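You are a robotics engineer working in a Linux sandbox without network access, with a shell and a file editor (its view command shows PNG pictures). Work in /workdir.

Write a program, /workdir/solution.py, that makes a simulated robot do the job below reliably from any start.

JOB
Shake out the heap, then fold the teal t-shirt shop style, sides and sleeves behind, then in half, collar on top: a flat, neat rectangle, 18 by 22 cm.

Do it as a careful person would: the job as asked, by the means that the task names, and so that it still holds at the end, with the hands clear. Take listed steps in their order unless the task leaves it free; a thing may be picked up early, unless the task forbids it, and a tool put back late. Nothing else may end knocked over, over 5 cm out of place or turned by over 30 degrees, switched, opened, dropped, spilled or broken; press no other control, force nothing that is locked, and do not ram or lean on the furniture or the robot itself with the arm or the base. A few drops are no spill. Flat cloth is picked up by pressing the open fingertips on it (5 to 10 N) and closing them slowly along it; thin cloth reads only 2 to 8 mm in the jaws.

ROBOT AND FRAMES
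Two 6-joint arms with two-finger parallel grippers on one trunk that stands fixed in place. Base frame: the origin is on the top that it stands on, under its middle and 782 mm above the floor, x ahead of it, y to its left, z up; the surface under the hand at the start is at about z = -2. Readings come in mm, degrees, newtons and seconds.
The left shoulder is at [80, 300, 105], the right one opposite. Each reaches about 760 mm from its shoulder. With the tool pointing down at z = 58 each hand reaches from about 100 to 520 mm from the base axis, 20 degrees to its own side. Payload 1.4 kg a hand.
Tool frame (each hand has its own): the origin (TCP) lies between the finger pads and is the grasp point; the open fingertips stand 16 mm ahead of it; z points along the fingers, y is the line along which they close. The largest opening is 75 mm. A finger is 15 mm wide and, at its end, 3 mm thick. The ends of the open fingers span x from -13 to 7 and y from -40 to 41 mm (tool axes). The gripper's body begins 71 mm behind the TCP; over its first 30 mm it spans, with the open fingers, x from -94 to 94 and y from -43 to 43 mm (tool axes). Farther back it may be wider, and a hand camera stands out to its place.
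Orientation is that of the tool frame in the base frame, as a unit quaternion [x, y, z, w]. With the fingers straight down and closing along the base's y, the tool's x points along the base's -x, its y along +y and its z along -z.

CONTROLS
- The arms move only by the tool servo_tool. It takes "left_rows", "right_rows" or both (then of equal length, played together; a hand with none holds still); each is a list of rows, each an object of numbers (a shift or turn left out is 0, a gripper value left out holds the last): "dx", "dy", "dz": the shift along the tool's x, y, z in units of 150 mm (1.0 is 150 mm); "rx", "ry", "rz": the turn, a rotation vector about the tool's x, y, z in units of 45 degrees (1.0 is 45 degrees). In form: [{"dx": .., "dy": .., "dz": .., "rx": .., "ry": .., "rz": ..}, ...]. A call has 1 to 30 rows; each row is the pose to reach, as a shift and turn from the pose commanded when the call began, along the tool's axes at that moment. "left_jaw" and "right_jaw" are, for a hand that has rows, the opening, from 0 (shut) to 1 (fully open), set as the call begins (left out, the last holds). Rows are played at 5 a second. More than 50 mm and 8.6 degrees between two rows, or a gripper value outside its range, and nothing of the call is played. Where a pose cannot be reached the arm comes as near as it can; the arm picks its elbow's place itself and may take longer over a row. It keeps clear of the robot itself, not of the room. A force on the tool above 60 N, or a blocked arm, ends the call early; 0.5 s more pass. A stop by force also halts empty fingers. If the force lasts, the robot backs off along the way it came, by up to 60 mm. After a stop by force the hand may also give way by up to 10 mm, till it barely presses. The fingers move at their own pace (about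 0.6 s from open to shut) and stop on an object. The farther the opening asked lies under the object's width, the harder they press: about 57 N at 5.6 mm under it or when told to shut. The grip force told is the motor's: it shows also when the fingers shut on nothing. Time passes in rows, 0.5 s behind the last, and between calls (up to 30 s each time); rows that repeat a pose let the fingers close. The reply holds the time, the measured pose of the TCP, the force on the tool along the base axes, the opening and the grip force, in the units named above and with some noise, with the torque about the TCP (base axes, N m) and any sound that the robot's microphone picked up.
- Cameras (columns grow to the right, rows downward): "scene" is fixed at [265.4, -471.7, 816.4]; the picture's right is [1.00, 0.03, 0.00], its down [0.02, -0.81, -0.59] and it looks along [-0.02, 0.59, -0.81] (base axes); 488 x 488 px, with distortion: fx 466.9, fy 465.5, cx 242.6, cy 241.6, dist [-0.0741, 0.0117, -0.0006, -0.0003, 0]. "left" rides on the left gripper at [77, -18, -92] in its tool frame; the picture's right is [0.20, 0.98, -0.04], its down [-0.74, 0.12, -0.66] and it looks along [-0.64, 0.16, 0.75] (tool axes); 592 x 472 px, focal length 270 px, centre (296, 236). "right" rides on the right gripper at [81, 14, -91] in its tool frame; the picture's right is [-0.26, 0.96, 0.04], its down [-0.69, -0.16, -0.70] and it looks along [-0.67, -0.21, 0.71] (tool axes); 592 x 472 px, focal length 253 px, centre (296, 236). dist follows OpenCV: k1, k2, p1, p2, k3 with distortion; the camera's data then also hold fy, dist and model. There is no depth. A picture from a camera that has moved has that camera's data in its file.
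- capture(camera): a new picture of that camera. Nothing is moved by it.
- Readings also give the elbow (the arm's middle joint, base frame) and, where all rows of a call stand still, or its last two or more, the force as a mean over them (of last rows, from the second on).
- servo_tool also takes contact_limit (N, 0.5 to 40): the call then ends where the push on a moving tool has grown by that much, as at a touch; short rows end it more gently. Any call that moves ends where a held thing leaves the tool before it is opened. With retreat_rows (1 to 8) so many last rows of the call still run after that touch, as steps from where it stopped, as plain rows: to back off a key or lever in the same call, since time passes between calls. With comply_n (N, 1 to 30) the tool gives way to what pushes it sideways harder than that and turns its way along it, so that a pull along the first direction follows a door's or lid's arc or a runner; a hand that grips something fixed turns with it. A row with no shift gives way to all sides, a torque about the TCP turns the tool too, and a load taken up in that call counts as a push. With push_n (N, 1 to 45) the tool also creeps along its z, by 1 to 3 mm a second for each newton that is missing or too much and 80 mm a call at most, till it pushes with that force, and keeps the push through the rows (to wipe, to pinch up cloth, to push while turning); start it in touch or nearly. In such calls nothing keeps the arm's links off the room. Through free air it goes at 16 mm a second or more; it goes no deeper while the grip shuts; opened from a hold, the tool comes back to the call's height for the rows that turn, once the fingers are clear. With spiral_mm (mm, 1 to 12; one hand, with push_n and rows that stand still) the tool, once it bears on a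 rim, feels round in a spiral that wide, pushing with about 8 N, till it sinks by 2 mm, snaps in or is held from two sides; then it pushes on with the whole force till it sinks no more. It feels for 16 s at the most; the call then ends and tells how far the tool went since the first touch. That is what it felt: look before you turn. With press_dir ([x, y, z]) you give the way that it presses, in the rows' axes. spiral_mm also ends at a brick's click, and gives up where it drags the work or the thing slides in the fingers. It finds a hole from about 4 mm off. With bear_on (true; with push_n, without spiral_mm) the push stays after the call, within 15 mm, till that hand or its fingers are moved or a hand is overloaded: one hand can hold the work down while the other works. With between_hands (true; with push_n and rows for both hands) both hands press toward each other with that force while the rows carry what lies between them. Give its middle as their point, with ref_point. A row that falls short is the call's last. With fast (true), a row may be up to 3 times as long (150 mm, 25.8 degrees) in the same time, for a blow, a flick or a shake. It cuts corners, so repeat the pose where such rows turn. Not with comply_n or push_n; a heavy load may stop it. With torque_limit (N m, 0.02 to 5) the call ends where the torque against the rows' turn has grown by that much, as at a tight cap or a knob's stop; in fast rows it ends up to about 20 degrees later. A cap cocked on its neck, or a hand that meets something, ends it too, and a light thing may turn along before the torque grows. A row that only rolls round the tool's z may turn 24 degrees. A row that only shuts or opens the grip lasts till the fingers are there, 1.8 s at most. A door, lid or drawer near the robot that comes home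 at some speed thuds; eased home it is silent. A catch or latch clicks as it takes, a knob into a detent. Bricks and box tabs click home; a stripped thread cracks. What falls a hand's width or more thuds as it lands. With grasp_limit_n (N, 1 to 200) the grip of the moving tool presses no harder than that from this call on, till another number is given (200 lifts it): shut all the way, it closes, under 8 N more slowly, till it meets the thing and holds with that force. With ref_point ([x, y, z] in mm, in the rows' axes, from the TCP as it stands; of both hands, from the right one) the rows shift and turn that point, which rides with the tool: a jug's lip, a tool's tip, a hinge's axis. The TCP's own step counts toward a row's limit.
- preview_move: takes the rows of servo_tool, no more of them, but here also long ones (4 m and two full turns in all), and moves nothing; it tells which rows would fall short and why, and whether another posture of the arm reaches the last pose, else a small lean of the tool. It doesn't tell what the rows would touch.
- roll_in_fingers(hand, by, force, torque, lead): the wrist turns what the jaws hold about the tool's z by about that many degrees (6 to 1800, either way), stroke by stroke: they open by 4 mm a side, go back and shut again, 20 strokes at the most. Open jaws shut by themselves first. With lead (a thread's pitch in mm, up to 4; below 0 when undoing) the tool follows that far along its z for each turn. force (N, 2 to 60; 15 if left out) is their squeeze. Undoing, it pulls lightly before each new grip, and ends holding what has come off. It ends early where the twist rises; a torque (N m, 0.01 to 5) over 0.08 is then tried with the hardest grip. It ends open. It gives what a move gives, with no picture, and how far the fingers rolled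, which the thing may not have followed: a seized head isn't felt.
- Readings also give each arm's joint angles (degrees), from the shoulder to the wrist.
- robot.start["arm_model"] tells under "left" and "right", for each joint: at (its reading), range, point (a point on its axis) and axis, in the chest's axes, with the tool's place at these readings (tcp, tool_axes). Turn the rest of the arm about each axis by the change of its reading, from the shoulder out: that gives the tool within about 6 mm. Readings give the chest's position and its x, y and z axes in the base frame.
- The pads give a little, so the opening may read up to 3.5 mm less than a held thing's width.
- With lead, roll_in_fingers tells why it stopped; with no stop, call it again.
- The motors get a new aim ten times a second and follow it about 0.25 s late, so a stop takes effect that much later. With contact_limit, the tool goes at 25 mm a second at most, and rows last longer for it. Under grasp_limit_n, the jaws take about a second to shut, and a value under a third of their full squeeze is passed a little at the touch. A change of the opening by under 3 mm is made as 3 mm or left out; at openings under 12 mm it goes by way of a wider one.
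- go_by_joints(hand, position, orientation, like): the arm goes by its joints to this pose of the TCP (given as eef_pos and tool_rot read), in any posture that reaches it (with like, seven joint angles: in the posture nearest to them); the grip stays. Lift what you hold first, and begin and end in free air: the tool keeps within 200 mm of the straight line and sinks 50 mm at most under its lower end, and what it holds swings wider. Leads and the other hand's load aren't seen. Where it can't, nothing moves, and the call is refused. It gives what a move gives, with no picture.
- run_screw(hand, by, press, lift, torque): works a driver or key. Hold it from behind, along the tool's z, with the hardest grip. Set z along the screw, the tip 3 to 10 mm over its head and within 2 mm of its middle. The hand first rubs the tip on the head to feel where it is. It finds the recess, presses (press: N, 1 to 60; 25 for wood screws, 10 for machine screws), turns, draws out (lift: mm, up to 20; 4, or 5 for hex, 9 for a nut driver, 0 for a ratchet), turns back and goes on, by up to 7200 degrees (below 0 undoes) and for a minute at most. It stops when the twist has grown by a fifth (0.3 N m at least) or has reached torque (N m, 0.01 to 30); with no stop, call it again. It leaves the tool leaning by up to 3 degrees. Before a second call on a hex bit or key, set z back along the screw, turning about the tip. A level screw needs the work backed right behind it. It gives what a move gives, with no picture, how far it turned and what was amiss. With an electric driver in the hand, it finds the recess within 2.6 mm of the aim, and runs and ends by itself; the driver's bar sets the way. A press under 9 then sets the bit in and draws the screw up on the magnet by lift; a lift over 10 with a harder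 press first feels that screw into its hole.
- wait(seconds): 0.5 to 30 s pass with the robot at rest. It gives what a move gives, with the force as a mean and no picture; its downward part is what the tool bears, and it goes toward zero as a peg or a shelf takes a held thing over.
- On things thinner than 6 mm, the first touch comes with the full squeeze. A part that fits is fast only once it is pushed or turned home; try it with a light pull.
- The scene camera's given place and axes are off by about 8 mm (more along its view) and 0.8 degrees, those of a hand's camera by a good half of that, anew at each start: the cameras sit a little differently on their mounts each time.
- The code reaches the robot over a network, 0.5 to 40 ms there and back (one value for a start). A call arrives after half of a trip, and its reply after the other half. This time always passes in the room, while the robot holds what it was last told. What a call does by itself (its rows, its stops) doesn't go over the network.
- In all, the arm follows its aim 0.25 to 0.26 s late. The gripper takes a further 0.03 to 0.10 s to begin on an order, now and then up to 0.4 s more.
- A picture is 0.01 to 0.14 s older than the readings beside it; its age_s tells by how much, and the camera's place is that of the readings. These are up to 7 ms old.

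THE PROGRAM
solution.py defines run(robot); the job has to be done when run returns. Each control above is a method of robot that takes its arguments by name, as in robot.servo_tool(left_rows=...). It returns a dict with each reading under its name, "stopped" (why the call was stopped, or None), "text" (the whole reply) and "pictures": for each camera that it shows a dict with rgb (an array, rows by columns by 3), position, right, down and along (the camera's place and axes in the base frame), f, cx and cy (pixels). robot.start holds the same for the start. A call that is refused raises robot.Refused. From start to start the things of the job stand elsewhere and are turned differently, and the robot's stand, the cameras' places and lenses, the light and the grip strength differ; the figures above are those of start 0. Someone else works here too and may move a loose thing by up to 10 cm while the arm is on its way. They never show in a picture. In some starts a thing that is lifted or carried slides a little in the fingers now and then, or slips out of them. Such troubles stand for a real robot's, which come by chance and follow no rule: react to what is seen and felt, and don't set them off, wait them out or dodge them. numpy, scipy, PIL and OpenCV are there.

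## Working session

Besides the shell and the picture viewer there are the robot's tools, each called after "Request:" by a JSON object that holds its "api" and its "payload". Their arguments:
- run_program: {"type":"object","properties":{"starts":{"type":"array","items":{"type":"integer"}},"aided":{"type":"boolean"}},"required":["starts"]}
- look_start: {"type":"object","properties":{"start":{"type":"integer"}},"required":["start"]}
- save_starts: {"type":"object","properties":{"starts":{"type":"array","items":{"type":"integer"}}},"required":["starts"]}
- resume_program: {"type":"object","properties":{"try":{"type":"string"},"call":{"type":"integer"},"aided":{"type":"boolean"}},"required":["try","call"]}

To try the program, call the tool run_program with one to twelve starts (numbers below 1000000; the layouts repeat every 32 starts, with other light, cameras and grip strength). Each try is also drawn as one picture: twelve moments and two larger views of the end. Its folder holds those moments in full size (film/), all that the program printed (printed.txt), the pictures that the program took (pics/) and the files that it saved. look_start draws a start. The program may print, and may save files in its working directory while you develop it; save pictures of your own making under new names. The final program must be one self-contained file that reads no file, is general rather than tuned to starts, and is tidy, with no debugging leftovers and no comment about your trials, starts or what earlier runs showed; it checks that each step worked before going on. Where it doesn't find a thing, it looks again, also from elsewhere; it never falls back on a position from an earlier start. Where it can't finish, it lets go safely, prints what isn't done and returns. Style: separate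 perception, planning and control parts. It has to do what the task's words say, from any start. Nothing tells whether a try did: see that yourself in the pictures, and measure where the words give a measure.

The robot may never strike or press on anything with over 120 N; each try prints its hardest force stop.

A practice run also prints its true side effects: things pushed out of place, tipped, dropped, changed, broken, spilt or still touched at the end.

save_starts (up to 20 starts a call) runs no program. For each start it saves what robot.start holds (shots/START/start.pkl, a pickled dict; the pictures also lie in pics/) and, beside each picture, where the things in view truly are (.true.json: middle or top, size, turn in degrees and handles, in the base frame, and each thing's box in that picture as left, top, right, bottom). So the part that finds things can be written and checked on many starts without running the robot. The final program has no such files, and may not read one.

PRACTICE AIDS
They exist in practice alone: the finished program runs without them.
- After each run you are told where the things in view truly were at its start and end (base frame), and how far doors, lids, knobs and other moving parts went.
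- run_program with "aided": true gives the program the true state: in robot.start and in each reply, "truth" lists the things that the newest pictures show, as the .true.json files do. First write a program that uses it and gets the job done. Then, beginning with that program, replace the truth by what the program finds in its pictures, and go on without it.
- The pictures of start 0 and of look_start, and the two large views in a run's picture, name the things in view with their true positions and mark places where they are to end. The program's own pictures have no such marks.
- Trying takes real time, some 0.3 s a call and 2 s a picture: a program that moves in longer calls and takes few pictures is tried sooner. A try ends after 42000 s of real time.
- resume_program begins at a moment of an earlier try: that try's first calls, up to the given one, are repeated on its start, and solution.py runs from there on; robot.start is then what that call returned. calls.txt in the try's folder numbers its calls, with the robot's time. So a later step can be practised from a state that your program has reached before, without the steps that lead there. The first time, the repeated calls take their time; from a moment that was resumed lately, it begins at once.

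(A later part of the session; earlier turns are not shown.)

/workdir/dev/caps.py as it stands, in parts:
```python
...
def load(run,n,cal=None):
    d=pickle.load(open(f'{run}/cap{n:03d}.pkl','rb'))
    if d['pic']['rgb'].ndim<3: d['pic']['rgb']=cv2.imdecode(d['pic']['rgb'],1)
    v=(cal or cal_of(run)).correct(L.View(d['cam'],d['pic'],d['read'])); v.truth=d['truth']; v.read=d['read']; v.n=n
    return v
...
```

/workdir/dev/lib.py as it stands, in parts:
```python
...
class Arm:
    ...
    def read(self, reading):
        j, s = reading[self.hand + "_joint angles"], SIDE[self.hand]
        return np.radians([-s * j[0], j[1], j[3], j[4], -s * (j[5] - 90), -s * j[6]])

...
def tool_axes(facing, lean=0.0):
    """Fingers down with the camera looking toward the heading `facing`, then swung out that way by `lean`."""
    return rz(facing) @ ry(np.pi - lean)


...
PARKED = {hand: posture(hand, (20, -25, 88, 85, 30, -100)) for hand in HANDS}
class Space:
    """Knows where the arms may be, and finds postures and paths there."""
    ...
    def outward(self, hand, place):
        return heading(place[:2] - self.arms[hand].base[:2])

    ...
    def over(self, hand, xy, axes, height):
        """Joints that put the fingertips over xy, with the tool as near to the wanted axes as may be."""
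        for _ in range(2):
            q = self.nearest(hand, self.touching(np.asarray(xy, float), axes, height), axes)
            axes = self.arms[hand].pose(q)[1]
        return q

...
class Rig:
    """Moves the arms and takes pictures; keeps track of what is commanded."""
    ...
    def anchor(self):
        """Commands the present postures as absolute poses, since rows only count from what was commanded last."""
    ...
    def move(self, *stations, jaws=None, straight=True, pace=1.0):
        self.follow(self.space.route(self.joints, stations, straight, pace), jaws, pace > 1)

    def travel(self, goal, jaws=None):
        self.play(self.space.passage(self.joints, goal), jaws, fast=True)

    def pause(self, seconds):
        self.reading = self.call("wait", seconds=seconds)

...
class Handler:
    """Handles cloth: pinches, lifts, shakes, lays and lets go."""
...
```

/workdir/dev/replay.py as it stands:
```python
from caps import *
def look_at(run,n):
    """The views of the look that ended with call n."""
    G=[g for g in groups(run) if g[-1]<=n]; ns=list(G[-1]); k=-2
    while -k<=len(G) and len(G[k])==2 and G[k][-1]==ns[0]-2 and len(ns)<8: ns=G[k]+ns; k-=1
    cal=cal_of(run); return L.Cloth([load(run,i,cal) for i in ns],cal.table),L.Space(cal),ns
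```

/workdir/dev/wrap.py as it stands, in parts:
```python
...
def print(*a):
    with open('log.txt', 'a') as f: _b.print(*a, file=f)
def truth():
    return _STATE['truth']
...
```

View /workdir/view/m.jpg

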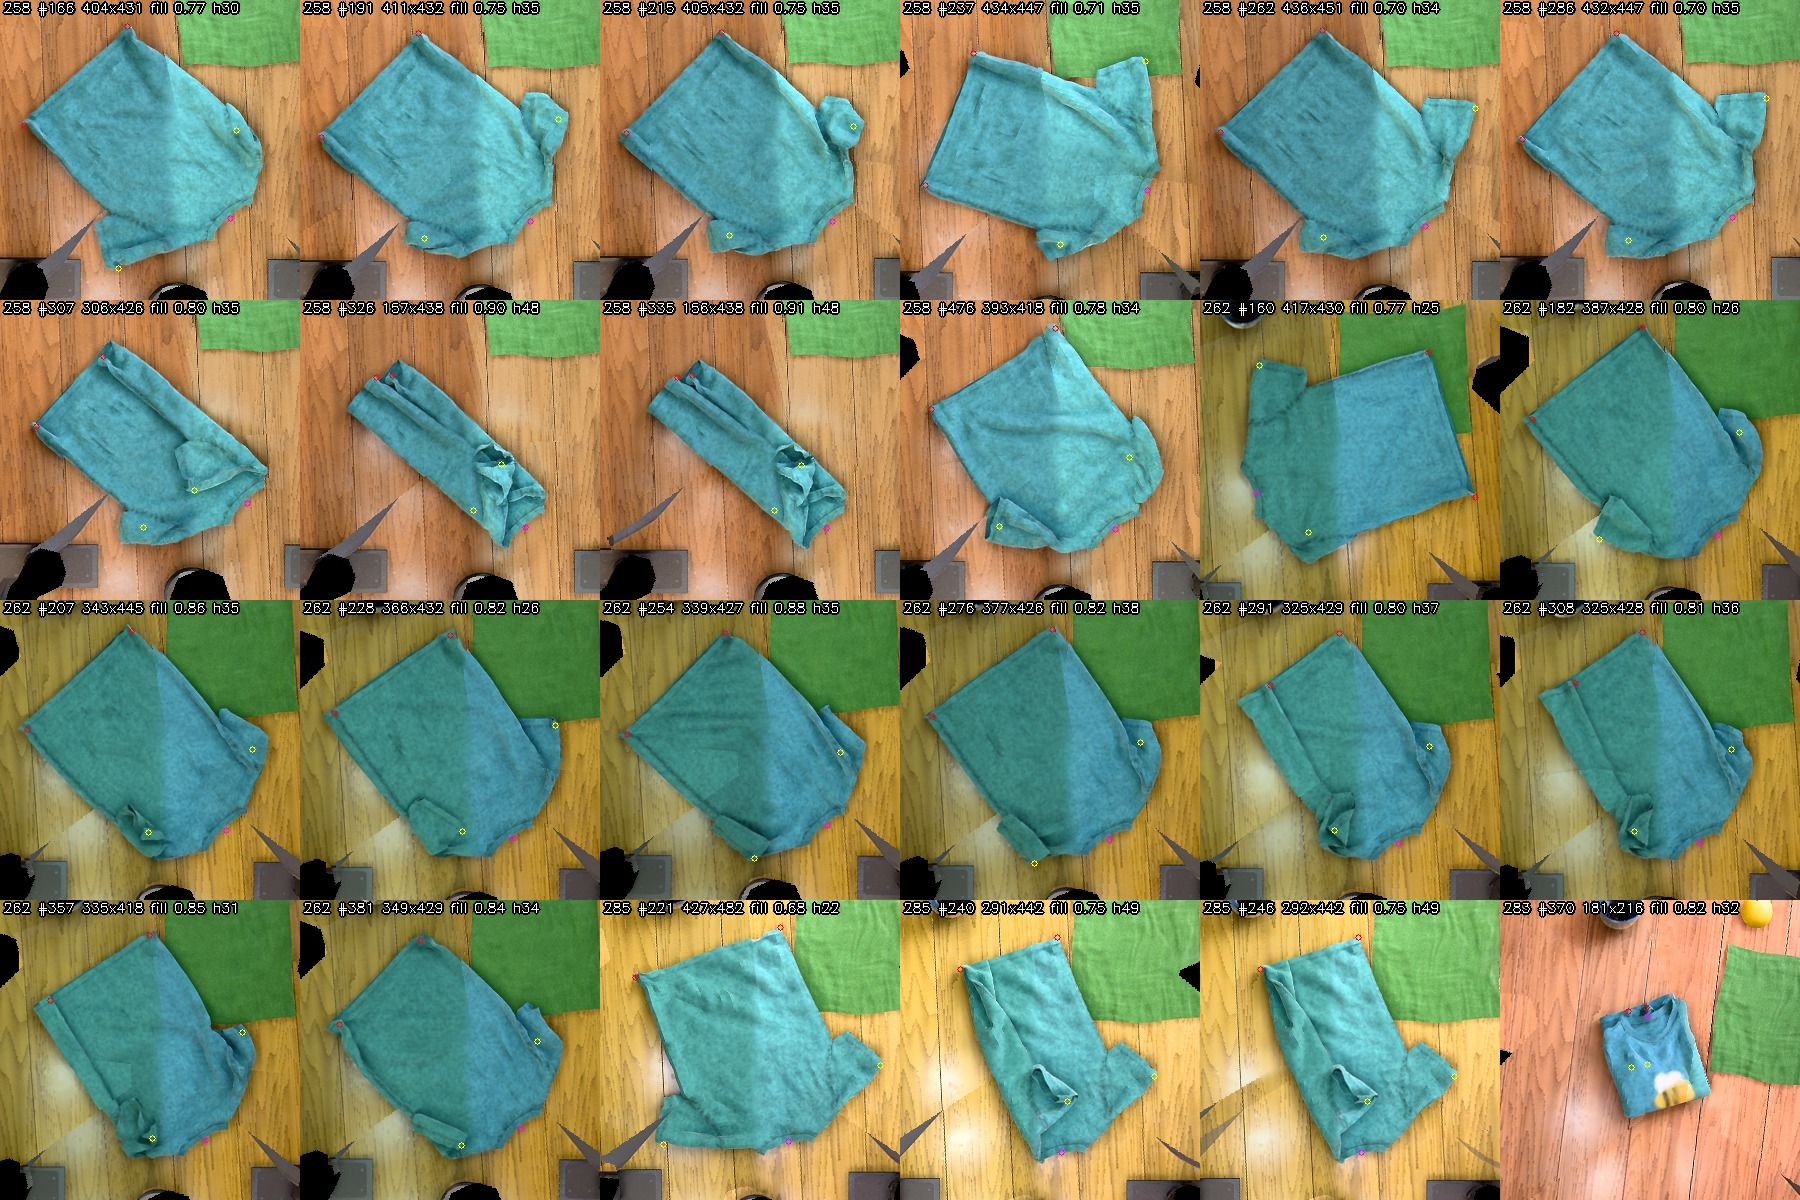

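```bash
cd /workdir && cat build.sh dev/wrap.py; ls dev/*.py | xargs -n1 basename | tr '\n' ' '; python3 - <<'EOF'
import glob,re,numpy as np
F=[]
for run in sorted(glob.glob('/workdir/runs/04[2-5]_*')):
    ls=open(run+'/log.txt').read().split('\n'); prev=None; f=[]
    for l in ls:
        m=re.findall(r'([lr])\[(-?\d+) (-?\d+) (-?\d+)\] F\[-?\d+ -?\d+ (-?\d+)\] w([\d.]+)',l)
        if len(m)==2:
            if prev:
                for a,b in zip(prev,m):
                    if float(a[5])>20 and float(b[5])<12 and int(b[3])<45: f.append(int(a[4]))
            prev=m
    F+=f
print(len(F),np.percentile(F,[1,5,25,50,75,90,95,99,100]))
EOF
sed -n '/^LOOK 172/,/^LOOK 225/p' runs/045_start261/log.txt | cut -c1-230
```

```text
#!/bin/bash
# usage: build.sh [extra file]  -> development build;  build.sh final -> tidy build
cd /workdir
if [ "$1" = final ]; then cat src/*.py > solution.py; else cat src/*.py "$@" dev/wrap.py > solution.py; fi
cat src/*.py > dev/lib.py
python3 -m py_compile solution.py

# ---------------- development wrapper ----------------
import time as _time, pickle as _pickle, builtins as _b, traceback as _tb
np.set_printoptions(precision=1, suppress=True, linewidth=200)
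cv2.setNumThreads(1)
_STATE = dict(n=0, truth=None, t0=_time.time())
def print(*a):
    with open('log.txt', 'a') as f: _b.print(*a, file=f)
def truth():
    return _STATE['truth']
class _Logged:
    def __init__(s, robot):
        s.robot = robot; s.start = robot.start; s.Refused = robot.Refused; s.last = robot.start
        if 'left_eef_pos' not in s.start: s.start = s.wait(seconds=0.5)
        s.note(s.start)
    def note(s, r):
        t = [t for t in (r.get('truth') or []) if 'shirt' in t['name']]
        if t: _STATE['truth'] = t[0]
        return t[0] if t else None
    def __getattr__(s, name):
        def call(**k):
            _STATE['n'] += 1; n = _STATE['n']
            r = getattr(s.robot, name)(**k); t = s.note(r)
            if name == 'capture':
                pic = dict(r['pictures'][k['camera']]); pic['rgb'] = cv2.imencode('.png', pic['rgb'])[1]
                _pickle.dump(dict(cam=k['camera'], pic=pic, read={a: b for a, b in s.last.items() if a not in ('pictures', 'truth')}, truth=t), open('cap%03d.pkl' % n, 'wb'))
            elif 'left_eef_pos' in r:
                s.last = r; _STATE['t'] = r['t']
                f = lambda v: '[' + ' '.join('%.0f' % x for x in v) + ']'
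                print('  #%d t%.1f w%.0f' % (n, r['t'], _time.time() - _STATE['t0']), *['%s%s F%s w%.1f' % (h[0], f(r[h + '_eef_pos']), f(r[h + '_wrist_force']), r[h + '_width']) for h in HANDS],
                      ('| ' + ''.join(map(f, t['own_corners'] + [t['neck']])) + ' %.2f %.0f' % (t['lies_open'], t['top_z'])) if t else '')
                extra = [l for l in r['text'].split('\n') if not l.startswith(('left_', 'right_', 't:', 'chest', 'stops so')) and 'joints allow' not in l]
                if extra: print('     !', *extra)
            return r
        return call
_fit = Calibration.fit
def _fit2(self, views):
    ok = _fit(self, views); np.save('cal.npy', self.values); print('calibrated', ok, 'table %.1f' % self.table, np.degrees(self.values[1:7]), np.degrees(self.values[13:19])); return ok
Calibration.fit = _fit2
_run = run
def run(robot):
    try: _run(_Logged(robot))
    except Exception:
        print(_tb.format_exc()); _b.print(_tb.format_exc()[-300:])
afterh.py bowl.py calib0.py calib1.py caps.py chain.py colbase.py collars.py ctl0.py e.py ed.py exp1.py exp2.py exp3.py exp4.py exp5.py exp6.py fake.py feas.py feas2.py feas3.py feash.py first.py fit.py folds.py grips.py halve.py halvegrips.py height.py info.py kin.py lib.py logjob.py looks.py mkh.py mkset.py model.py mont.py napkin.py necks.py outcomes.py pinches.py probe1.py probe2.py probe3.py probe4.py probe5.py relief.py replay.py res.py sc.py sheet.py show.py simplan.py skills.py sleeves.py slides.py smoke.py smoke2.py smoke3.py t.py t1.py t10.py t11.py t12.py t13.py t14.py t15.py t2.py t3.py t4.py t5.py t6.py t7.py t8.py t9.py useset.py vcat.py why.py whylay.py wrap.py zoom.py 1212 [ 8. 10. 12. 14. 17. 22. 24. 27. 32.]
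LOOK 172 a0.68 c0.69 f93s135 D(376,102,-16) 
PLAN corn<(380,40,-155) l(438,177 f67 l-10) r(174,99 f152 l10)
  #173 t254.1 w2598 l[434 169 86] F[-2 1 -0] w43.7 r[194 87 83] F[-1 -2 0] w44.5 | [602 194 -2][512 -89 -1][187 -103 -3][439 185 -3][198 116 -2] 0.65 32
  #176 t255.8 w2608 l[433 168 16] F[1 1 5] w43.5 r[195 88 15] F[-3 -2 12] w44.2 | [600 195 -2][512 -89 -1][187 -103 -3][439 184 -3][198 120 -3] 0.65 30
  #177 t256.5 w2615 l[433 168 14] F[-3 1 9] w43.5 r[194 88 15] F[-2 -4 12] w44.2 | [600 195 -1][512 -89 -1][187 -103 -3][439 183 -3][198 120 -3] 0.65 30
  #178 t257.3 w2623 l[433 167 14] F[-2 2 10] w43.5 r[195 87 15] F[-2 0 16] w44.2 | [600 195 -1][512 -89 -1][187 -103 -3][439 182 -3][198 120 -3] 0.65 30
  #179 t258.0 w2630 l[433 167 14] F[0 3 12] w43.5 r[195 87 15] F[-1 0 16] w44.2 | [600 195 -1][512 -89 -1][187 -103 -3][439 182 -3][198 120 -3] 0.65 30
  #180 t263.6 w2702 l[432 164 14] F[1 1 11] w6.0 r[198 93 15] F[0 1 13] w3.6 | [580 209 -2][512 -89 -1][171 -80 -3][435 171 5][193 108 -3] 0.61 35
  #181 t265.0 w2725 l[432 169 26] F[-1 0 -1] w3.9 r[197 89 21] F[1 -0 -1] w3.6 | [581 211 -2][513 -88 2][171 -80 -3][435 178 14][192 104 -1] 0.61 37
  #182 t271.6 w2833 l[297 151 456] F[0 -0 -3] w3.6 r[304 -108 426] F[2 2 2] w3.6 | [328 206 285][376 124 166][272 -19 267][310 157 435][299 -85 428] 0.15 450
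  #183 t274.0 w2875 l[283 148 510] F[0 1 0] w3.5 r[310 -112 476] F[0 1 2] w3.6 | [323 200 343][360 110 222][273 -19 350][299 152 489][306 -88 487] 0.15 506
  #184 t274.8 w2889 l[283 154 511] F[1 -2 2] w3.5 r[310 -117 478] F[-0 0 -3] w3.6 | [325 208 344][356 114 223][278 -19 359][299 158 490][305 -91 491] 0.14 511
  #185 t275.6 w2902 l[283 160 511] F[-1 -2 -3] w3.5 r[310 -124 480] F[1 2 2] w3.6 | [323 213 345][351 115 224][279 -19 368][298 164 490][303 -96 493] 0.15 514
  #186 t276.6 w2920 l[282 166 510] F[1 -3 3] w3.5 r[309 -130 479] F[-0 1 -3] w3.6 | [319 217 342][346 116 222][272 -19 374][297 170 489][301 -100 492] 0.15 514
  #187 t280.2 w2979 l[281 158 509] F[0 -1 -3] w3.6 r[308 -122 477] F[0 1 -3] w3.6 | [314 203 337][380 90 220][265 -8 370][297 163 489][301 -93 489] 0.16 511
  #188 t282.9 w3015 l[493 255 475] F[2 -1 3] w3.5 r[650 15 428] F[-6 -1 -3] w3.6 | [556 320 310][559 264 178][598 115 320][509 261 453][643 35 449] 0.14 466
  #189 t284.4 w3037 l[494 255 475] F[-2 -1 -3] w3.5 r[650 15 427] F[-3 -1 -1] w3.6 | [542 316 307][538 256 174][586 109 318][509 261 453][644 35 448] 0.13 466
  #190 t291.0 w3135 l[374 178 255] F[4 -4 1] w3.4 r[488 -64 230] F[2 5 2] w3.6 | [455 155 121][451 190 -2][407 30 127][379 176 240][481 -35 230] 0.13 258
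  #191 t294.9 w3218 l[136 66 34] F[2 -4 1] w3.4 r[271 -172 21] F[1 4 0] w3.6 | [227 32 45][355 159 8][264 -30 -2][147 88 14][264 -143 11] 0.28 56
  #192 t296.5 w3245 l[138 65 35] F[0 -2 -0] w38.4 r[271 -179 20] F[1 1 -1] w37.7 | [225 25 47][341 159 8][264 -31 -3][145 79 8][151 -115 -2] 0.32 58
     ! left hand out of reach, approached as far as the arm can: row 1 (row 1: the arm can't take that pose from this posture; short by 0.0 mm and 4.0 degrees)
Setback: a move ended early
SETBACK a move ended early carry_out/spread/let_go/set_jaws/play
  #193 t297.5 w3255 l[138 66 34] F[1 2 -1] w45.4 r[271 -179 20] F[1 0 -1] w44.7 | [225 24 47][340 159 8][264 -31 -3][143 77 7][151 -115 -2] 0.32 58
  #194 t298.7 w3268 l[138 66 34] F[0 2 -1] w45.4 r[273 -179 85] F[1 -1 -1] w44.7 | [225 24 47][340 159 8][264 -31 -3][143 77 7][151 -115 -2] 0.32 58
  #195 t299.4 w3276 l[138 66 35] F[-0 -1 1] w45.4 r[273 -179 84] F[-0 -1 -1] w44.7 | [225 24 47][340 159 8][264 -31 -3][142 77 8][151 -115 -2] 0.32 58
  #196 t300.2 w3286 l[138 66 35] F[-0 0 -1] w45.4 r[272 -178 84] F[-0 0 1] w44.7 | [225 24 47][340 159 8][264 -31 -3][142 77 8][151 -115 -2] 0.32 58
  #197 t304.4 w3309 l[273 125 356] F[1 2 1] w45.4 r[272 -125 356] F[-2 1 -2] w44.7 | [233 24 40][341 160 8][264 -31 -3][169 106 6][151 -115 -2] 0.32 58
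  #200 t305.6 w3311 l[430 215 328] F[-2 0 -2] w0.0 r[430 -215 327] F[0 -0 -1] w0.0 | [233 24 40][341 160 8][264 -31 -3][169 106 6][151 -115 -2] 0.32 58
  #203 t306.8 w3313 l[333 296 329] F[2 -1 2] w0.0 r[339 -296 332] F[0 0 2] w0.0 | [233 24 40][341 160 8][264 -31 -3][169 106 6][151 -115 -2] 0.32 58
  #206 t308.6 w3316 l[304 110 330] F[1 -1 1] w0.0 r[302 -110 331] F[-0 -0 0] w0.0 | [233 24 40][341 160 8][264 -31 -3][169 106 6][151 -115 -2] 0.32 58
LOOK 208 a0.34 c0.36 f203 n(130,48,134) 
PLAN corn<(380,30,-170) l(339,142 f-121 l20) r(174,96 f104 l38)
  #209 t316.1 w3324 l[339 136 88] F[-0 -0 1] w44.5 r[194 82 74] F[-1 -2 0] w44.5 | [233 24 40][341 160 8][264 -31 -3][169 106 6][151 -115 -2] 0.32 58
Setback: the shirt has been moved
SETBACK the shirt has been moved carry_out/pinch/press/check_unmoved
  #212 t316.9 w3326 l[339 136 88] F[1 0 -0] w44.5 r[194 82 73] F[-1 0 0] w44.5 | [233 24 40][341 160 8][264 -31 -3][169 106 6][151 -115 -2] 0.32 58
  #213 t318.1 w3327 l[339 136 88] F[0 0 1] w44.5 r[194 84 138] F[1 1 -1] w44.5 | [233 24 40][341 160 8][264 -31 -3][169 106 6][151 -115 -2] 0.32 58
  #214 t321.3 w3329 l[274 124 356] F[0 -0 -2] w44.5 r[274 -125 355] F[-1 -0 -2] w44.5 | [233 24 40][341 160 8][264 -31 -3][169 106 6][151 -115 -2] 0.32 58
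  #217 t322.6 w3331 l[431 214 331] F[-1 -1 -1] w0.0 r[432 -214 329] F[1 0 1] w0.0 | [233 24 40][341 160 8][264 -31 -3][169 106 6][151 -115 -2] 0.32 58
  #220 t323.8 w3333 l[334 296 332] F[0 -1 2] w0.0 r[339 -296 334] F[-0 -0 -1] w0.0 | [233 24 40][341 160 8][264 -31 -3][169 106 6][151 -115 -2] 0.32 58
  #223 t325.2 w3336 l[303 110 330] F[0 -1 2] w0.0 r[304 -112 332] F[-1 -1 -3] w0.0 | [233 24 40][341 160 8][264 -31 -3][169 106 6][151 -115 -2] 0.32 58
LOOK 225 a0.34 c0.35 f217 n(133,56,142) 
```

```bash
cd /workdir && cat > dev/snag.py <<EOF

_CAL = np.array($(python3 -c "import numpy as np; print(np.load('/workdir/runs/045_start273/cal.npy').round(6).tolist())"))
def run(robot):
    rig = Rig(robot); rig.calibration.values = _CAL; np.save('cal.npy', _CAL); S = rig.space = Space(rig.calibration); H = Handler(rig)
    rig.jaws = {'left': 50 / 75, 'right': 0.0}; rig.anchor()
    def at(h, x, y, z, lean=0): return {h: S.over(h, np.array([x, y], float), tool_axes(S.outward(h, np.array([x, y], float)), np.radians(lean)), z)}
    def free(name):
        rig.pause(0.5); f = truth()['top_z'] < 120; print('RESULT', name, f); return f
    rig.travel({'right': PARKED['right']}); rig.move(at('left', 290, 100, 260)); free('start')
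    up, down = at('left', 290, 100, 420), at('left', 290, 100, 280)
    rig.move(*[up, up, down, down] * 3, pace=3, jaws={'left': 1.0})
    if free('vertical shake'): return
    a, b = at('left', 350, 100, 400, 12), at('left', 230, 100, 400, -12)
    rig.move(*[a, a, b, b] * 3, pace=3)
    if free('side shake'): return
    rig.move(at('left', 280, -50, 380), at('left', 280, 30, 190), at('left', 280, 160, 40), at('left', 280, 200, 2), at('left', 280, 240, 0), at('left', 280, 200, 0), at('left', 280, 200, 200))
    if free('rub'): return
EOF
./build.sh dev/snag.py
```

```text
(no output)
```

Request:
{"api": "resume_program", "payload": {"try": "045_start273", "call": 36, "aided": true}}

```text
start 273: the program ran to its end; ended at 56 s after 11 calls; force stops 0; side effects: none; picture: runs/046_start273/film.png
truly, at the start (base frame, mm): teal t-shirt middle [259.0, 299.0, 20.0], its own corners (two of the hem, then the upper outer ends) [[288.0, 362.0, 9.0], [217.0, 342.0, -7.0], [157.0, 276.0, -7.0], [305.0, 383.0, -7.0]], the middle of its top edge [244.0, 206.0, 4.0], 20% lying open; green napkin middle [474.0, -249.0, -7.0], its own corners [[603.0, -390.0, -7.0], [617.0, -130.0, -7.0], [354.0, -113.0, -7.0], [340.0, -372.0, -7.0]], 100% lying open; bean bowl middle [644.0, 130.0, 18.0], turned 130.0 degrees; lantern switch middle [788.0, -356.0, 24.0], turned to 0.0 degrees (shut 0.0, open 60.0); wind-up lantern middle [781.0, -426.0, 67.0], turned 174.0 degrees; near right chair middle [500.0, 264.0, -261.0], turned -2.0 degrees
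truly, at the end (base frame, mm): teal t-shirt middle [233.0, 39.0, 18.0], its own corners (two of the hem, then the upper outer ends) [[223.0, 169.0, -3.0], [186.0, 38.0, -6.0], [154.0, 1.0, 41.0], [346.0, -35.0, -7.0]], the middle of its top edge [250.0, 125.0, 33.0], 25% lying open; green napkin middle [474.0, -249.0, -7.0], its own corners [[603.0, -390.0, -7.0], [617.0, -130.0, -7.0], [354.0, -113.0, -7.0], [340.0, -372.0, -7.0]], 100% lying open; bean bowl middle [644.0, 130.0, 18.0], turned 130.0 degrees
truly, parts that move: lantern switch turns from 0 (shut) to 60 (open) degrees: 0 at the start, 0 to 0 on the way, 0 at the end; coffee mill crank turns from 0 (shut) to 360 (open) degrees: 0 at the start, 0 to 0 on the way, 0 at the end
```

```bash
cd /workdir && cat $(ls -d runs/* | tail -1)/log.txt | cut -c1-200
```

```text
  #1 t33.1 w139 l[273 127 355] F[2 0 1] w49.6 r[271 -126 358] F[-0 -0 -2] w0.0 | [242 109 -4][322 28 2][341 83 169][221 130 82][292 138 310] 0.13 356
  #2 t33.8 w142 l[273 127 355] F[2 0 1] w49.6 r[272 -126 358] F[-1 -0 -2] w0.0 | [242 109 -4][322 28 2][341 87 169][224 133 82][292 137 310] 0.13 356
  #3 t34.7 w145 l[273 126 355] F[0 2 0] w49.6 r[297 -257 344] F[0 0 -0] w0.0 | [242 109 -4][322 28 2][342 86 169][224 129 82][292 137 310] 0.13 356
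  #4 t38.8 w165 l[283 93 273] F[2 -1 2] w49.6 r[297 -258 344] F[-1 -0 0] w0.0 | [242 110 -6][324 28 3][230 33 72][253 178 -7][290 86 199] 0.16 254
  #5 t39.9 w172 l[283 93 273] F[-0 -1 1] w49.6 r[297 -258 344] F[0 -1 -1] w0.0 | [242 110 -6][325 28 2][230 32 72][253 178 -7][290 86 199] 0.16 254
RESULT start False
  #6 t44.0 w197 l[287 99 291] F[-0 -1 0] w74.7 r[297 -258 344] F[1 -1 0] w0.0 | [224 136 -6][290 30 10][214 44 76][329 136 -4][281 74 211] 0.17 274
  #7 t45.0 w203 l[287 99 291] F[0 0 -0] w74.7 r[297 -258 344] F[0 0 0] w0.0 | [224 136 -6][290 30 10][213 45 76][329 136 -4][281 74 211] 0.17 274
RESULT vertical shake False
  #8 t48.1 w221 l[218 100 419] F[-1 1 -3] w74.7 r[297 -258 344] F[-1 0 -1] w0.0 | [171 185 -6][197 51 -5][97 51 220][260 98 100][206 57 330] 0.13 405
  #9 t49.1 w225 l[218 99 419] F[1 0 -2] w74.7 r[297 -258 343] F[0 0 1] w0.0 | [168 187 -6][187 48 -5][122 36 210][285 98 106][212 56 331] 0.15 405
RESULT side shake False
  #10 t54.9 w262 l[277 194 206] F[-1 0 -2] w74.7 r[297 -258 343] F[1 -1 1] w0.0 | [223 169 -3][186 38 -6][154 1 41][346 -35 -7][250 125 33] 0.25 68
  #11 t55.9 w263 l[277 195 206] F[-1 2 -2] w74.7 r[297 -258 343] F[-1 -0 0] w0.0 | [223 169 -3][186 38 -6][154 1 41][346 -35 -7][250 125 33] 0.25 68
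RESULT rub True
```

```bash
cd /workdir && python3 - <<'EOF'
s=open('dev/snag.py').read(); s=s[:s.index("    rig.travel({'right'")]+'''    rig.travel({'right': PARKED['right']})
    rig.move(at('left', 280, 100, 330), at('left', 280, -50, 380), at('left', 280, 30, 190), at('left', 280, 200, 40), jaws={'left': 50 / 75})
    for name, way in (('touch', [(0, 0)]), ('x', [(0, 0), (30, 0), (-30, 0), (0, 0)]), ('y', [(0, 0), (0, 30), (0, -30), (0, 0)])):
        rig.move(*[at('left', 280, 200, z) for z in (40, 15, 6)], *[at('left', 280 + x, 200 + y, 0) for x, y in way]); rig.move(at('left', 280, 200, 200))
        if free(name): return
'''
open('dev/snag.py','w').write(s)
EOF
./build.sh dev/snag.py
```

```text
(no output)
```

Request:
{"api": "resume_program", "payload": {"try": "045_start273", "call": 36, "aided": true}}

```text
start 273: the program ran to its end; ended at 46 s after 8 calls; force stops 0; side effects: none; picture: runs/047_start273/film.png
truly, at the start (base frame, mm): teal t-shirt middle [259.0, 299.0, 20.0], its own corners (two of the hem, then the upper outer ends) [[288.0, 362.0, 9.0], [217.0, 342.0, -7.0], [157.0, 276.0, -7.0], [305.0, 383.0, -7.0]], the middle of its top edge [244.0, 206.0, 4.0], 20% lying open; green napkin middle [474.0, -249.0, -7.0], its own corners [[603.0, -390.0, -7.0], [617.0, -130.0, -7.0], [354.0, -113.0, -7.0], [340.0, -372.0, -7.0]], 100% lying open; bean bowl middle [644.0, 130.0, 18.0], turned 130.0 degrees; lantern switch middle [788.0, -356.0, 24.0], turned to 0.0 degrees (shut 0.0, open 60.0); wind-up lantern middle [781.0, -426.0, 67.0], turned 174.0 degrees; near right chair middle [500.0, 264.0, -261.0], turned -2.0 degrees
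truly, at the end (base frame, mm): teal t-shirt middle [244.0, 41.0, 21.0], its own corners (two of the hem, then the upper outer ends) [[251.0, 101.0, -6.0], [320.0, 22.0, -5.0], [188.0, 6.0, 60.0], [316.0, -40.0, 28.0]], the middle of its top edge [282.0, 163.0, 5.0], 22% lying open; green napkin middle [474.0, -249.0, -7.0], its own corners [[603.0, -390.0, -7.0], [617.0, -130.0, -7.0], [354.0, -113.0, -7.0], [340.0, -372.0, -7.0]], 100% lying open; bean bowl middle [644.0, 130.0, 18.0], turned 130.0 degrees
truly, parts that move: lantern switch turns from 0 (shut) to 60 (open) degrees: 0 at the start, 0 to 0 on the way, 0 at the end
```

Request:
{"api": "resume_program", "payload": {"try": "045_start273", "call": 54, "aided": true}}

```text
start 273: the program ran to its end; ended at 69 s after 8 calls; force stops 0; side effects: none; picture: runs/048_start273/film.png
truly, at the start (base frame, mm): teal t-shirt middle [259.0, 299.0, 20.0], its own corners (two of the hem, then the upper outer ends) [[288.0, 362.0, 9.0], [217.0, 342.0, -7.0], [157.0, 276.0, -7.0], [305.0, 383.0, -7.0]], the middle of its top edge [244.0, 206.0, 4.0], 20% lying open; green napkin middle [474.0, -249.0, -7.0], its own corners [[603.0, -390.0, -7.0], [617.0, -130.0, -7.0], [354.0, -113.0, -7.0], [340.0, -372.0, -7.0]], 100% lying open; bean bowl middle [644.0, 130.0, 18.0], turned 130.0 degrees; lantern switch middle [788.0, -356.0, 24.0], turned to 0.0 degrees (shut 0.0, open 60.0); wind-up lantern middle [781.0, -426.0, 67.0], turned 174.0 degrees; near right chair middle [500.0, 264.0, -261.0], turned -2.0 degrees
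truly, at the end (base frame, mm): teal t-shirt middle [243.0, 17.0, 21.0], its own corners (two of the hem, then the upper outer ends) [[203.0, 84.0, -6.0], [330.0, -19.0, -7.0], [196.0, -4.0, 59.0], [329.0, -39.0, 5.0]], the middle of its top edge [255.0, 131.0, 21.0], 23% lying open; green napkin middle [474.0, -249.0, -7.0], its own corners [[603.0, -390.0, -7.0], [617.0, -130.0, -7.0], [354.0, -113.0, -7.0], [340.0, -372.0, -7.0]], 100% lying open; bean bowl middle [644.0, 130.0, 18.0], turned 130.0 degrees
truly, parts that move: lantern switch turns from 0 (shut) to 60 (open) degrees: 0 at the start, 0 to 0 on the way, 0 at the end; coffee mill crank turns from 0 (shut) to 360 (open) degrees: 0 at the start, 0 to 0 on the way, 0 at the end; lantern crank turns from 0 (shut) to 360 (open) degrees: 0 at the start, 0 to 0 on the way, 0 at the end
```

```bash
cd /workdir && for r in $(ls -d runs/* | tail -2); do grep -B3 RESULT $r/log.txt | cut -c1-170; echo; done
```

```text
  #6 t43.5 w81 l[275 195 11] F[-1 0 11] w49.6 r[297 -258 344] F[1 -1 0] w0.0 | [251 101 -6][320 22 -5][190 7 61][316 -40 29][283 159 -2] 0.22 67
  #7 t45.0 w90 l[280 198 212] F[-2 1 -1] w49.6 r[297 -258 344] F[-0 1 1] w0.0 | [251 101 -6][320 22 -5][188 6 60][316 -40 28][282 163 5] 0.22 67
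  #8 t46.0 w91 l[279 197 213] F[-1 1 -1] w49.6 r[297 -258 344] F[0 0 0] w0.0 | [251 101 -6][320 22 -5][188 6 60][316 -40 28][282 163 5] 0.22 67
RESULT touch True

  #6 t66.2 w261 l[275 198 11] F[-0 -0 0] w50.3 r[298 -258 347] F[-1 0 -0] w45.1 | [203 84 -6][330 -19 -7][195 -3 61][329 -39 5][256 132 21] 0.23 75
  #7 t67.8 w269 l[278 195 212] F[-2 1 -2] w50.3 r[298 -258 347] F[-0 0 -0] w45.1 | [203 84 -6][330 -19 -7][196 -4 59][329 -39 5][255 131 21] 0.23 75
  #8 t68.8 w270 l[278 195 213] F[-0 1 -2] w50.3 r[298 -258 347] F[-1 -0 -1] w45.1 | [203 84 -6][330 -19 -7][196 -4 59][329 -39 5][255 131 21] 0.23 75
RESULT touch True
```

```bash
cd /workdir && H=170 python3 dev/zoom.py 4 380 '045_start257:-1' '045_start261:-1' '045_start267:-1' '045_start268:-1' '045_start270:-1' '045_start278:-1' '045_start280:258,296,-1' '045_start283:319,370' '045_start285:-1'
```

```text
(no output)
```

View /workdir/view/m.jpg

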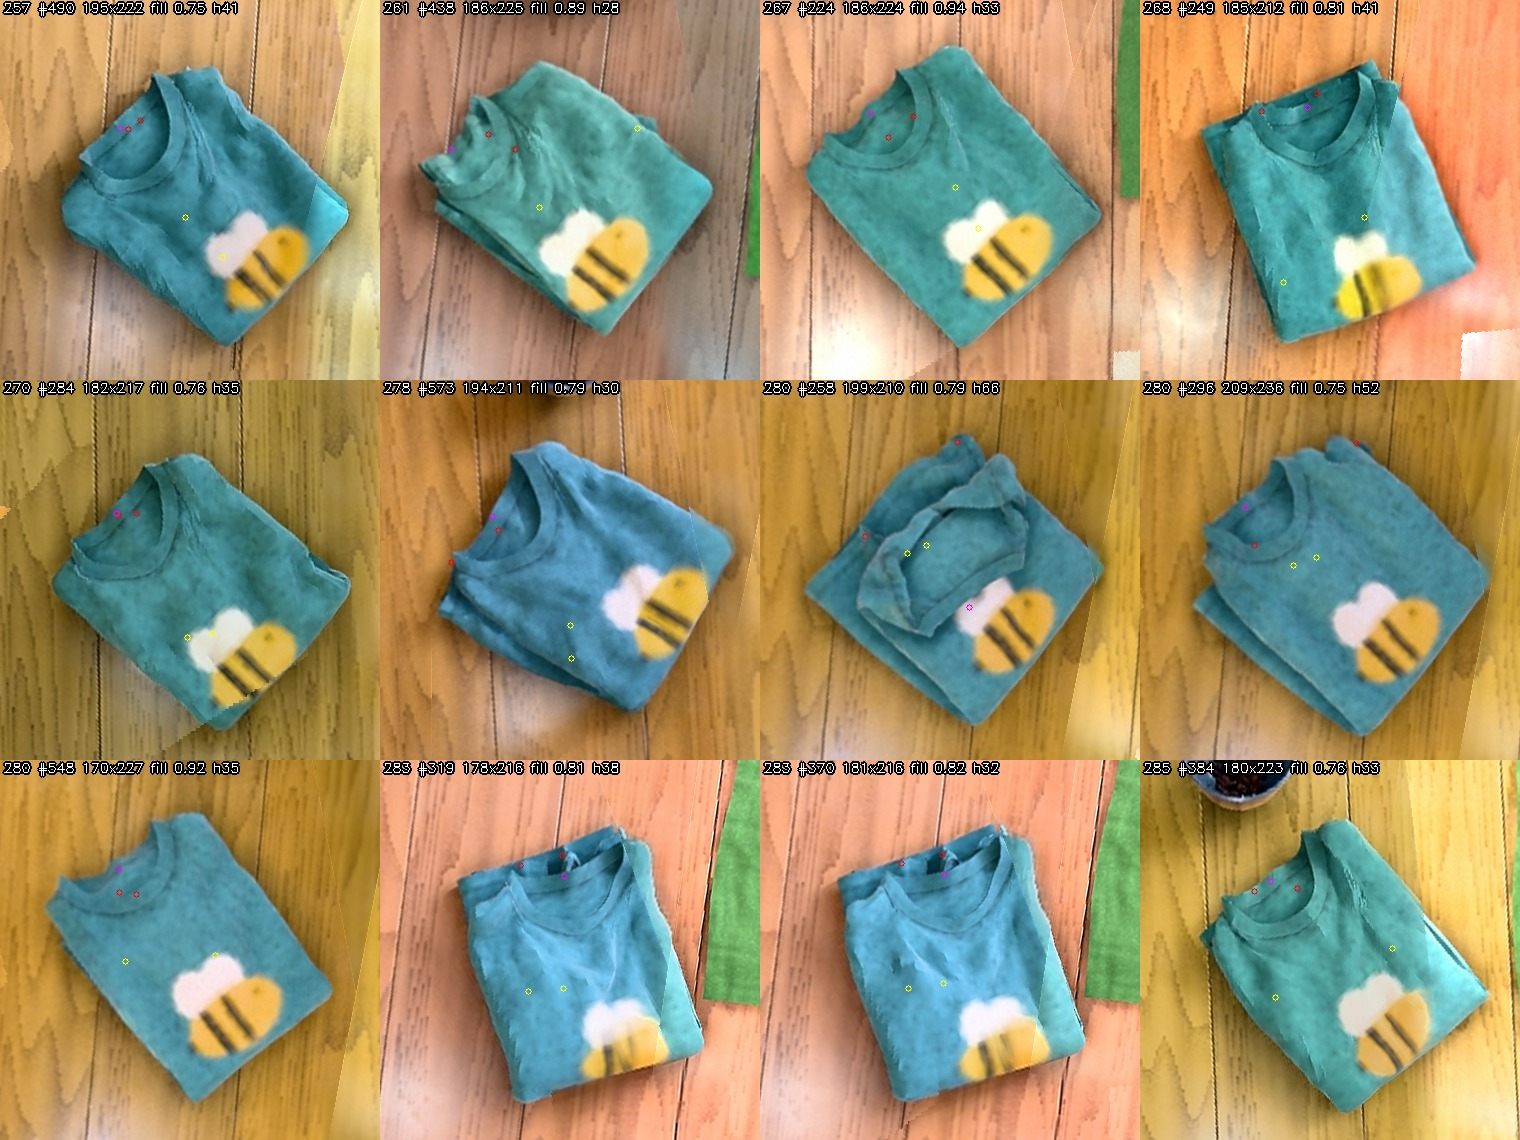

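```bash
cd /workdir && ls src dev && wc -l src/* && cat src/45_skills.py
```

```text
dev:
after.sh
afterh.py
afterhalve.sh
bowl.py
calib0.py
calib1.py
caps.py
chain.py
colbase.py
collars.pkl
collars.py
ctl0.py
e.py
ed.py
exp1.py
exp2.py
exp3.py
exp4.py
exp5.py
exp6.py
fake.py
feas.py
feas2.py
feas3.py
feash.py
first.py
fit.py
folds.py
grips.py
halve.py
halvegrips.py
height.py
info.py
kin.py
layouts.pkl
lib.py
logjob.py
looks.py
mkh.py
mkhalve.sh
mkset.py
model.py
mont.py
napkin.py
necks.py
outcomes.py
packets.sh
pinches.py
probe1.py
probe2.py
probe3.py
probe4.py
probe5.py
relief.py
replay.py
res.py
sc.py
set.pkl
sheet.py
show.py
simplan.py
skills.py
sleeves.py
slides.py
smoke.py
smoke2.py
smoke3.py
snag.py
src_v018
src_v030
src_v032
src_v035
src_v042
src_v043
src_v044
sum.sh
t.py
t1.py
t10.py
t11.py
t12.py
t13.py
t14.py
t15.py
t2.py
t3.py
t4.py
t5.py
t6.py
t7.py
t8.py
t9.py
useset.py
vcat.py
why.py
whylay.py
wrap.py
zoom.py

src:
00_head.py
10_arm.py
20_camera.py
25_cloth.py
30_motion.py
32_grips.py
35_places.py
38_choice.py
39_folds.py
40_control.py
45_skills.py
50_job.py
   26 src/00_head.py
  149 src/10_arm.py
  207 src/20_camera.py
  347 src/25_cloth.py
  180 src/30_motion.py
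   59 src/32_grips.py
  175 src/35_places.py
  164 src/38_choice.py
  200 src/39_folds.py
  125 src/40_control.py
  154 src/45_skills.py
   98 src/50_job.py
 1884 total
class Handler:
    """Handles cloth: pinches, lifts, shakes, lays and lets go."""

    PINCH_FORCE, SLIDE_FORCE, TAUT_LAG = 11.0, 6.0, 6.0

    def __init__(self, rig):
        self.rig, self.space = rig, rig.space

    def check_held(self, hands):
        if not all(self.rig.holds(hand) for hand in hands):
            raise Setback("the cloth is not in the fingers")

    def check_unmoved(self, cloth, hand, xy):
        """Compares a close view of a grip's surroundings with the footprint that the grip was planned on."""
        rgb, seen = self.rig.view(hand).on_plane(self.space.table + 4)
        near = seen & (np.hypot(MAP_X - xy[0], MAP_Y - xy[1]) < 90)
        wrong = np.where(is_teal(rgb), ~grow(cloth.mask | cloth.others, 35), grow(cloth.teal, -18))
        if np.sum(wrong & near) > 0.12 * near.sum():
            raise Setback("the shirt has been moved")

    def press(self, cloth, grips, opening, force):
        """Presses the open fingers on the cloth. Returns how far under the table each hand is commanded for it."""
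        rig = self.rig
        depths, touching = dict.fromkeys(grips, force - 7), self.space.stations(grips, 0)

        def pressed():
            return {hand: self.space.shifted(hand, q, -depths[hand] * UP) for hand, q in touching.items()}

        above = self.space.stations(grips, HOVER if cloth.area > 0.3 * PATTERN_AREA else HOVER + 40)
        rig.travel({**PARKED, **above}, dict.fromkeys(grips, opening / JAW_SPAN))
        for hand, grip in grips.items():
            self.check_unmoved(cloth, hand, grip.xy)
        rig.move(*(self.space.stations(grips, height + 7 - force) for height in (39, 24, 15, 7)), pressed())
        for _ in range(3):
            missing = {hand: force - rig.reading[hand + "_wrist_force"][2] for hand in grips}
            if max(missing.values()) < 0:
                break
            depths = {hand: depths[hand] + np.clip((missing[hand] + 3) / 2.5, 0, 5) for hand in grips}
            rig.play([{**rig.joints, **pressed()}])
        return depths

    def pinch(self, cloth, grips, opening):
        self.press(cloth, grips, opening, self.PINCH_FORCE)
        self.rig.set_jaws(dict.fromkeys(grips, 0.0))
        self.rig.move(self.space.stations(grips, 0), self.space.stations(grips, 10))
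        self.check_held(grips)

    def withdraw(self, hands, away=(0, 0)):
        """Lifts open hands off the cloth; they draw back toward their own sides where it is narrow."""
        rig, space = self.rig, self.space
        for back in (0, 20, 45):
            with contextlib.suppress(Setback):
                homeward = {hand: back * unit((300, 180 * SIDE[hand]) - rig.place(hand)[:2]) for hand in hands}
                return rig.move(*({hand: space.shifted(hand, rig.joints[hand], np.r_[away + share * homeward[hand], rise])
                                   for hand in hands} for share, rise in ((0.2, 12), (1, HOVER))))
        raise Setback("the hands cannot be lifted")

    def let_go(self, hands, away=(0, 0), opening=38):
        places = [self.rig.place(hand)[:2] for hand in hands]
        self.rig.set_jaws(dict.fromkeys(hands, opening / JAW_SPAN))
        with contextlib.suppress(Setback):
            self.withdraw(hands, away)
        return places

    def carry_out(self, cloth, move):
        """Makes a move that spreads the shirt. Returns the places at which the hands let go."""
        self.pinch(cloth, move.grips, WIDE)
        if len(move.grips) == 2:
            return self.spread(Hold(self.space, move.grips, cloth.middle), move.lays)
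        self.rig.move(self.space.stations(move.grips, 60))
        return self.draw_out(*move.grips)

    def draw_out(self, hand):
        """Lifts the shirt by one place till it hangs, and lays it across the table."""
        rig, space = self.rig, self.space
        rig.travel({OTHER[hand]: PARKED[OTHER[hand]]})
        for reach in (150, 125, 100, 75):
            way = [(np.array([280.0, SIDE[hand] * y]), height) for y, height in
                   ((100, 330), (50 - reach, 500), (-reach, 410), (30, 190), (200, 50), (230, 25))]
            rows = space.route(rig.joints, [{hand: space.over(hand, xy, tool_axes(space.outward(hand, xy)), height)}
                                            for xy, height in way])
            if space.is_clear(rig.joints, rows):
                break
        rig.follow(rows)
        self.check_held([hand])
        return self.let_go([hand], opening=50)

    def stretch(self, hold, lay):
        """Draws the hands apart till the cloth between them is straight."""
        def pull():
            return self.rig.lag("right")[1] - self.rig.lag("left")[1]

        while pull() < self.TAUT_LAG and hold.widen(lay):
            self.rig.move(hold.aloft(lay))
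            self.check_held(HANDS)
        hold.span -= 14 + max(pull(), 0)

    def spread(self, hold, lays):
        """Lifts the shirt with both hands, stretches and shakes it, and lays it down."""
        rig = self.rig
        rig.move(*hold.lifting(lays[0]))
        self.check_held(HANDS)
        self.stretch(hold, lays[0])
        rig.move(*hold.shaking(lays[0]), pace=3)
        self.check_held(HANDS)
        for hold.span, lay in itertools.product(hold.span - np.array([0, 30, 70, 120]), lays):
            way = hold.way_down(lay)
            if way:
                lead, rows, swings = way
                rig.follow(self.space.route(rig.joints, [hold.aloft(lay)]) + lead)
                rig.pause(2.0 if swings else 1.0)
                rig.follow(rows, fast=swings)
                return self.let_go(HANDS, 12 * lay.way)
        raise Setback("there is no room to lay the shirt down")

    def stroke(self, cloth, stroke):
        """Makes one stroke of the folding."""
        rig = self.rig
        if stroke.name == "slide":
            rig.move(*stroke.stations(self.press(cloth, stroke.grips, NARROW, self.SLIDE_FORCE)))
        else:
            self.pinch(cloth, stroke.grips, NARROW)
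            rig.move(*stroke.stations())
            self.check_held(stroke.grips)
            rig.set_jaws(dict.fromkeys(stroke.grips, 24 / JAW_SPAN))
        rig.move(*stroke.exit)

    def smooth(self, stations, opening):
        """Passes open fingers over the folded shirt."""
        if stations:
            self.rig.travel({**PARKED, **stations[0]}, dict.fromkeys(stations[0], opening / JAW_SPAN))
            self.rig.move(*stations[1:])

    def recover(self):
        """Lowers whatever is held to the table, lets go and lifts both hands clear."""
        rig = self.rig
        holding = [hand for hand in HANDS if rig.holds(hand)]
        with contextlib.suppress(Setback):
            if len(holding) == 1 and rig.place(*holding)[2] > 150:
                self.draw_out(*holding)
        for height in (50, 150):
            lifted = {hand: Grip(np.clip(rig.place(hand)[:2], (260, -120), (330, 120)), rig.pose(hand)[1])
                      for hand in HANDS if rig.holds(hand) and rig.place(hand)[2] > height + 60}
            with contextlib.suppress(Setback):
                if lifted:
                    rig.move({**PARKED, **self.space.stations(lifted, height)} if len(lifted) == len(holding)
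                             else self.space.stations(lifted, height))
        rig.set_jaws(dict.fromkeys(HANDS, 0.6))
        for hand in HANDS:
            with contextlib.suppress(Setback):
                if rig.place(hand)[2] < 100:
                    self.withdraw([hand])
```

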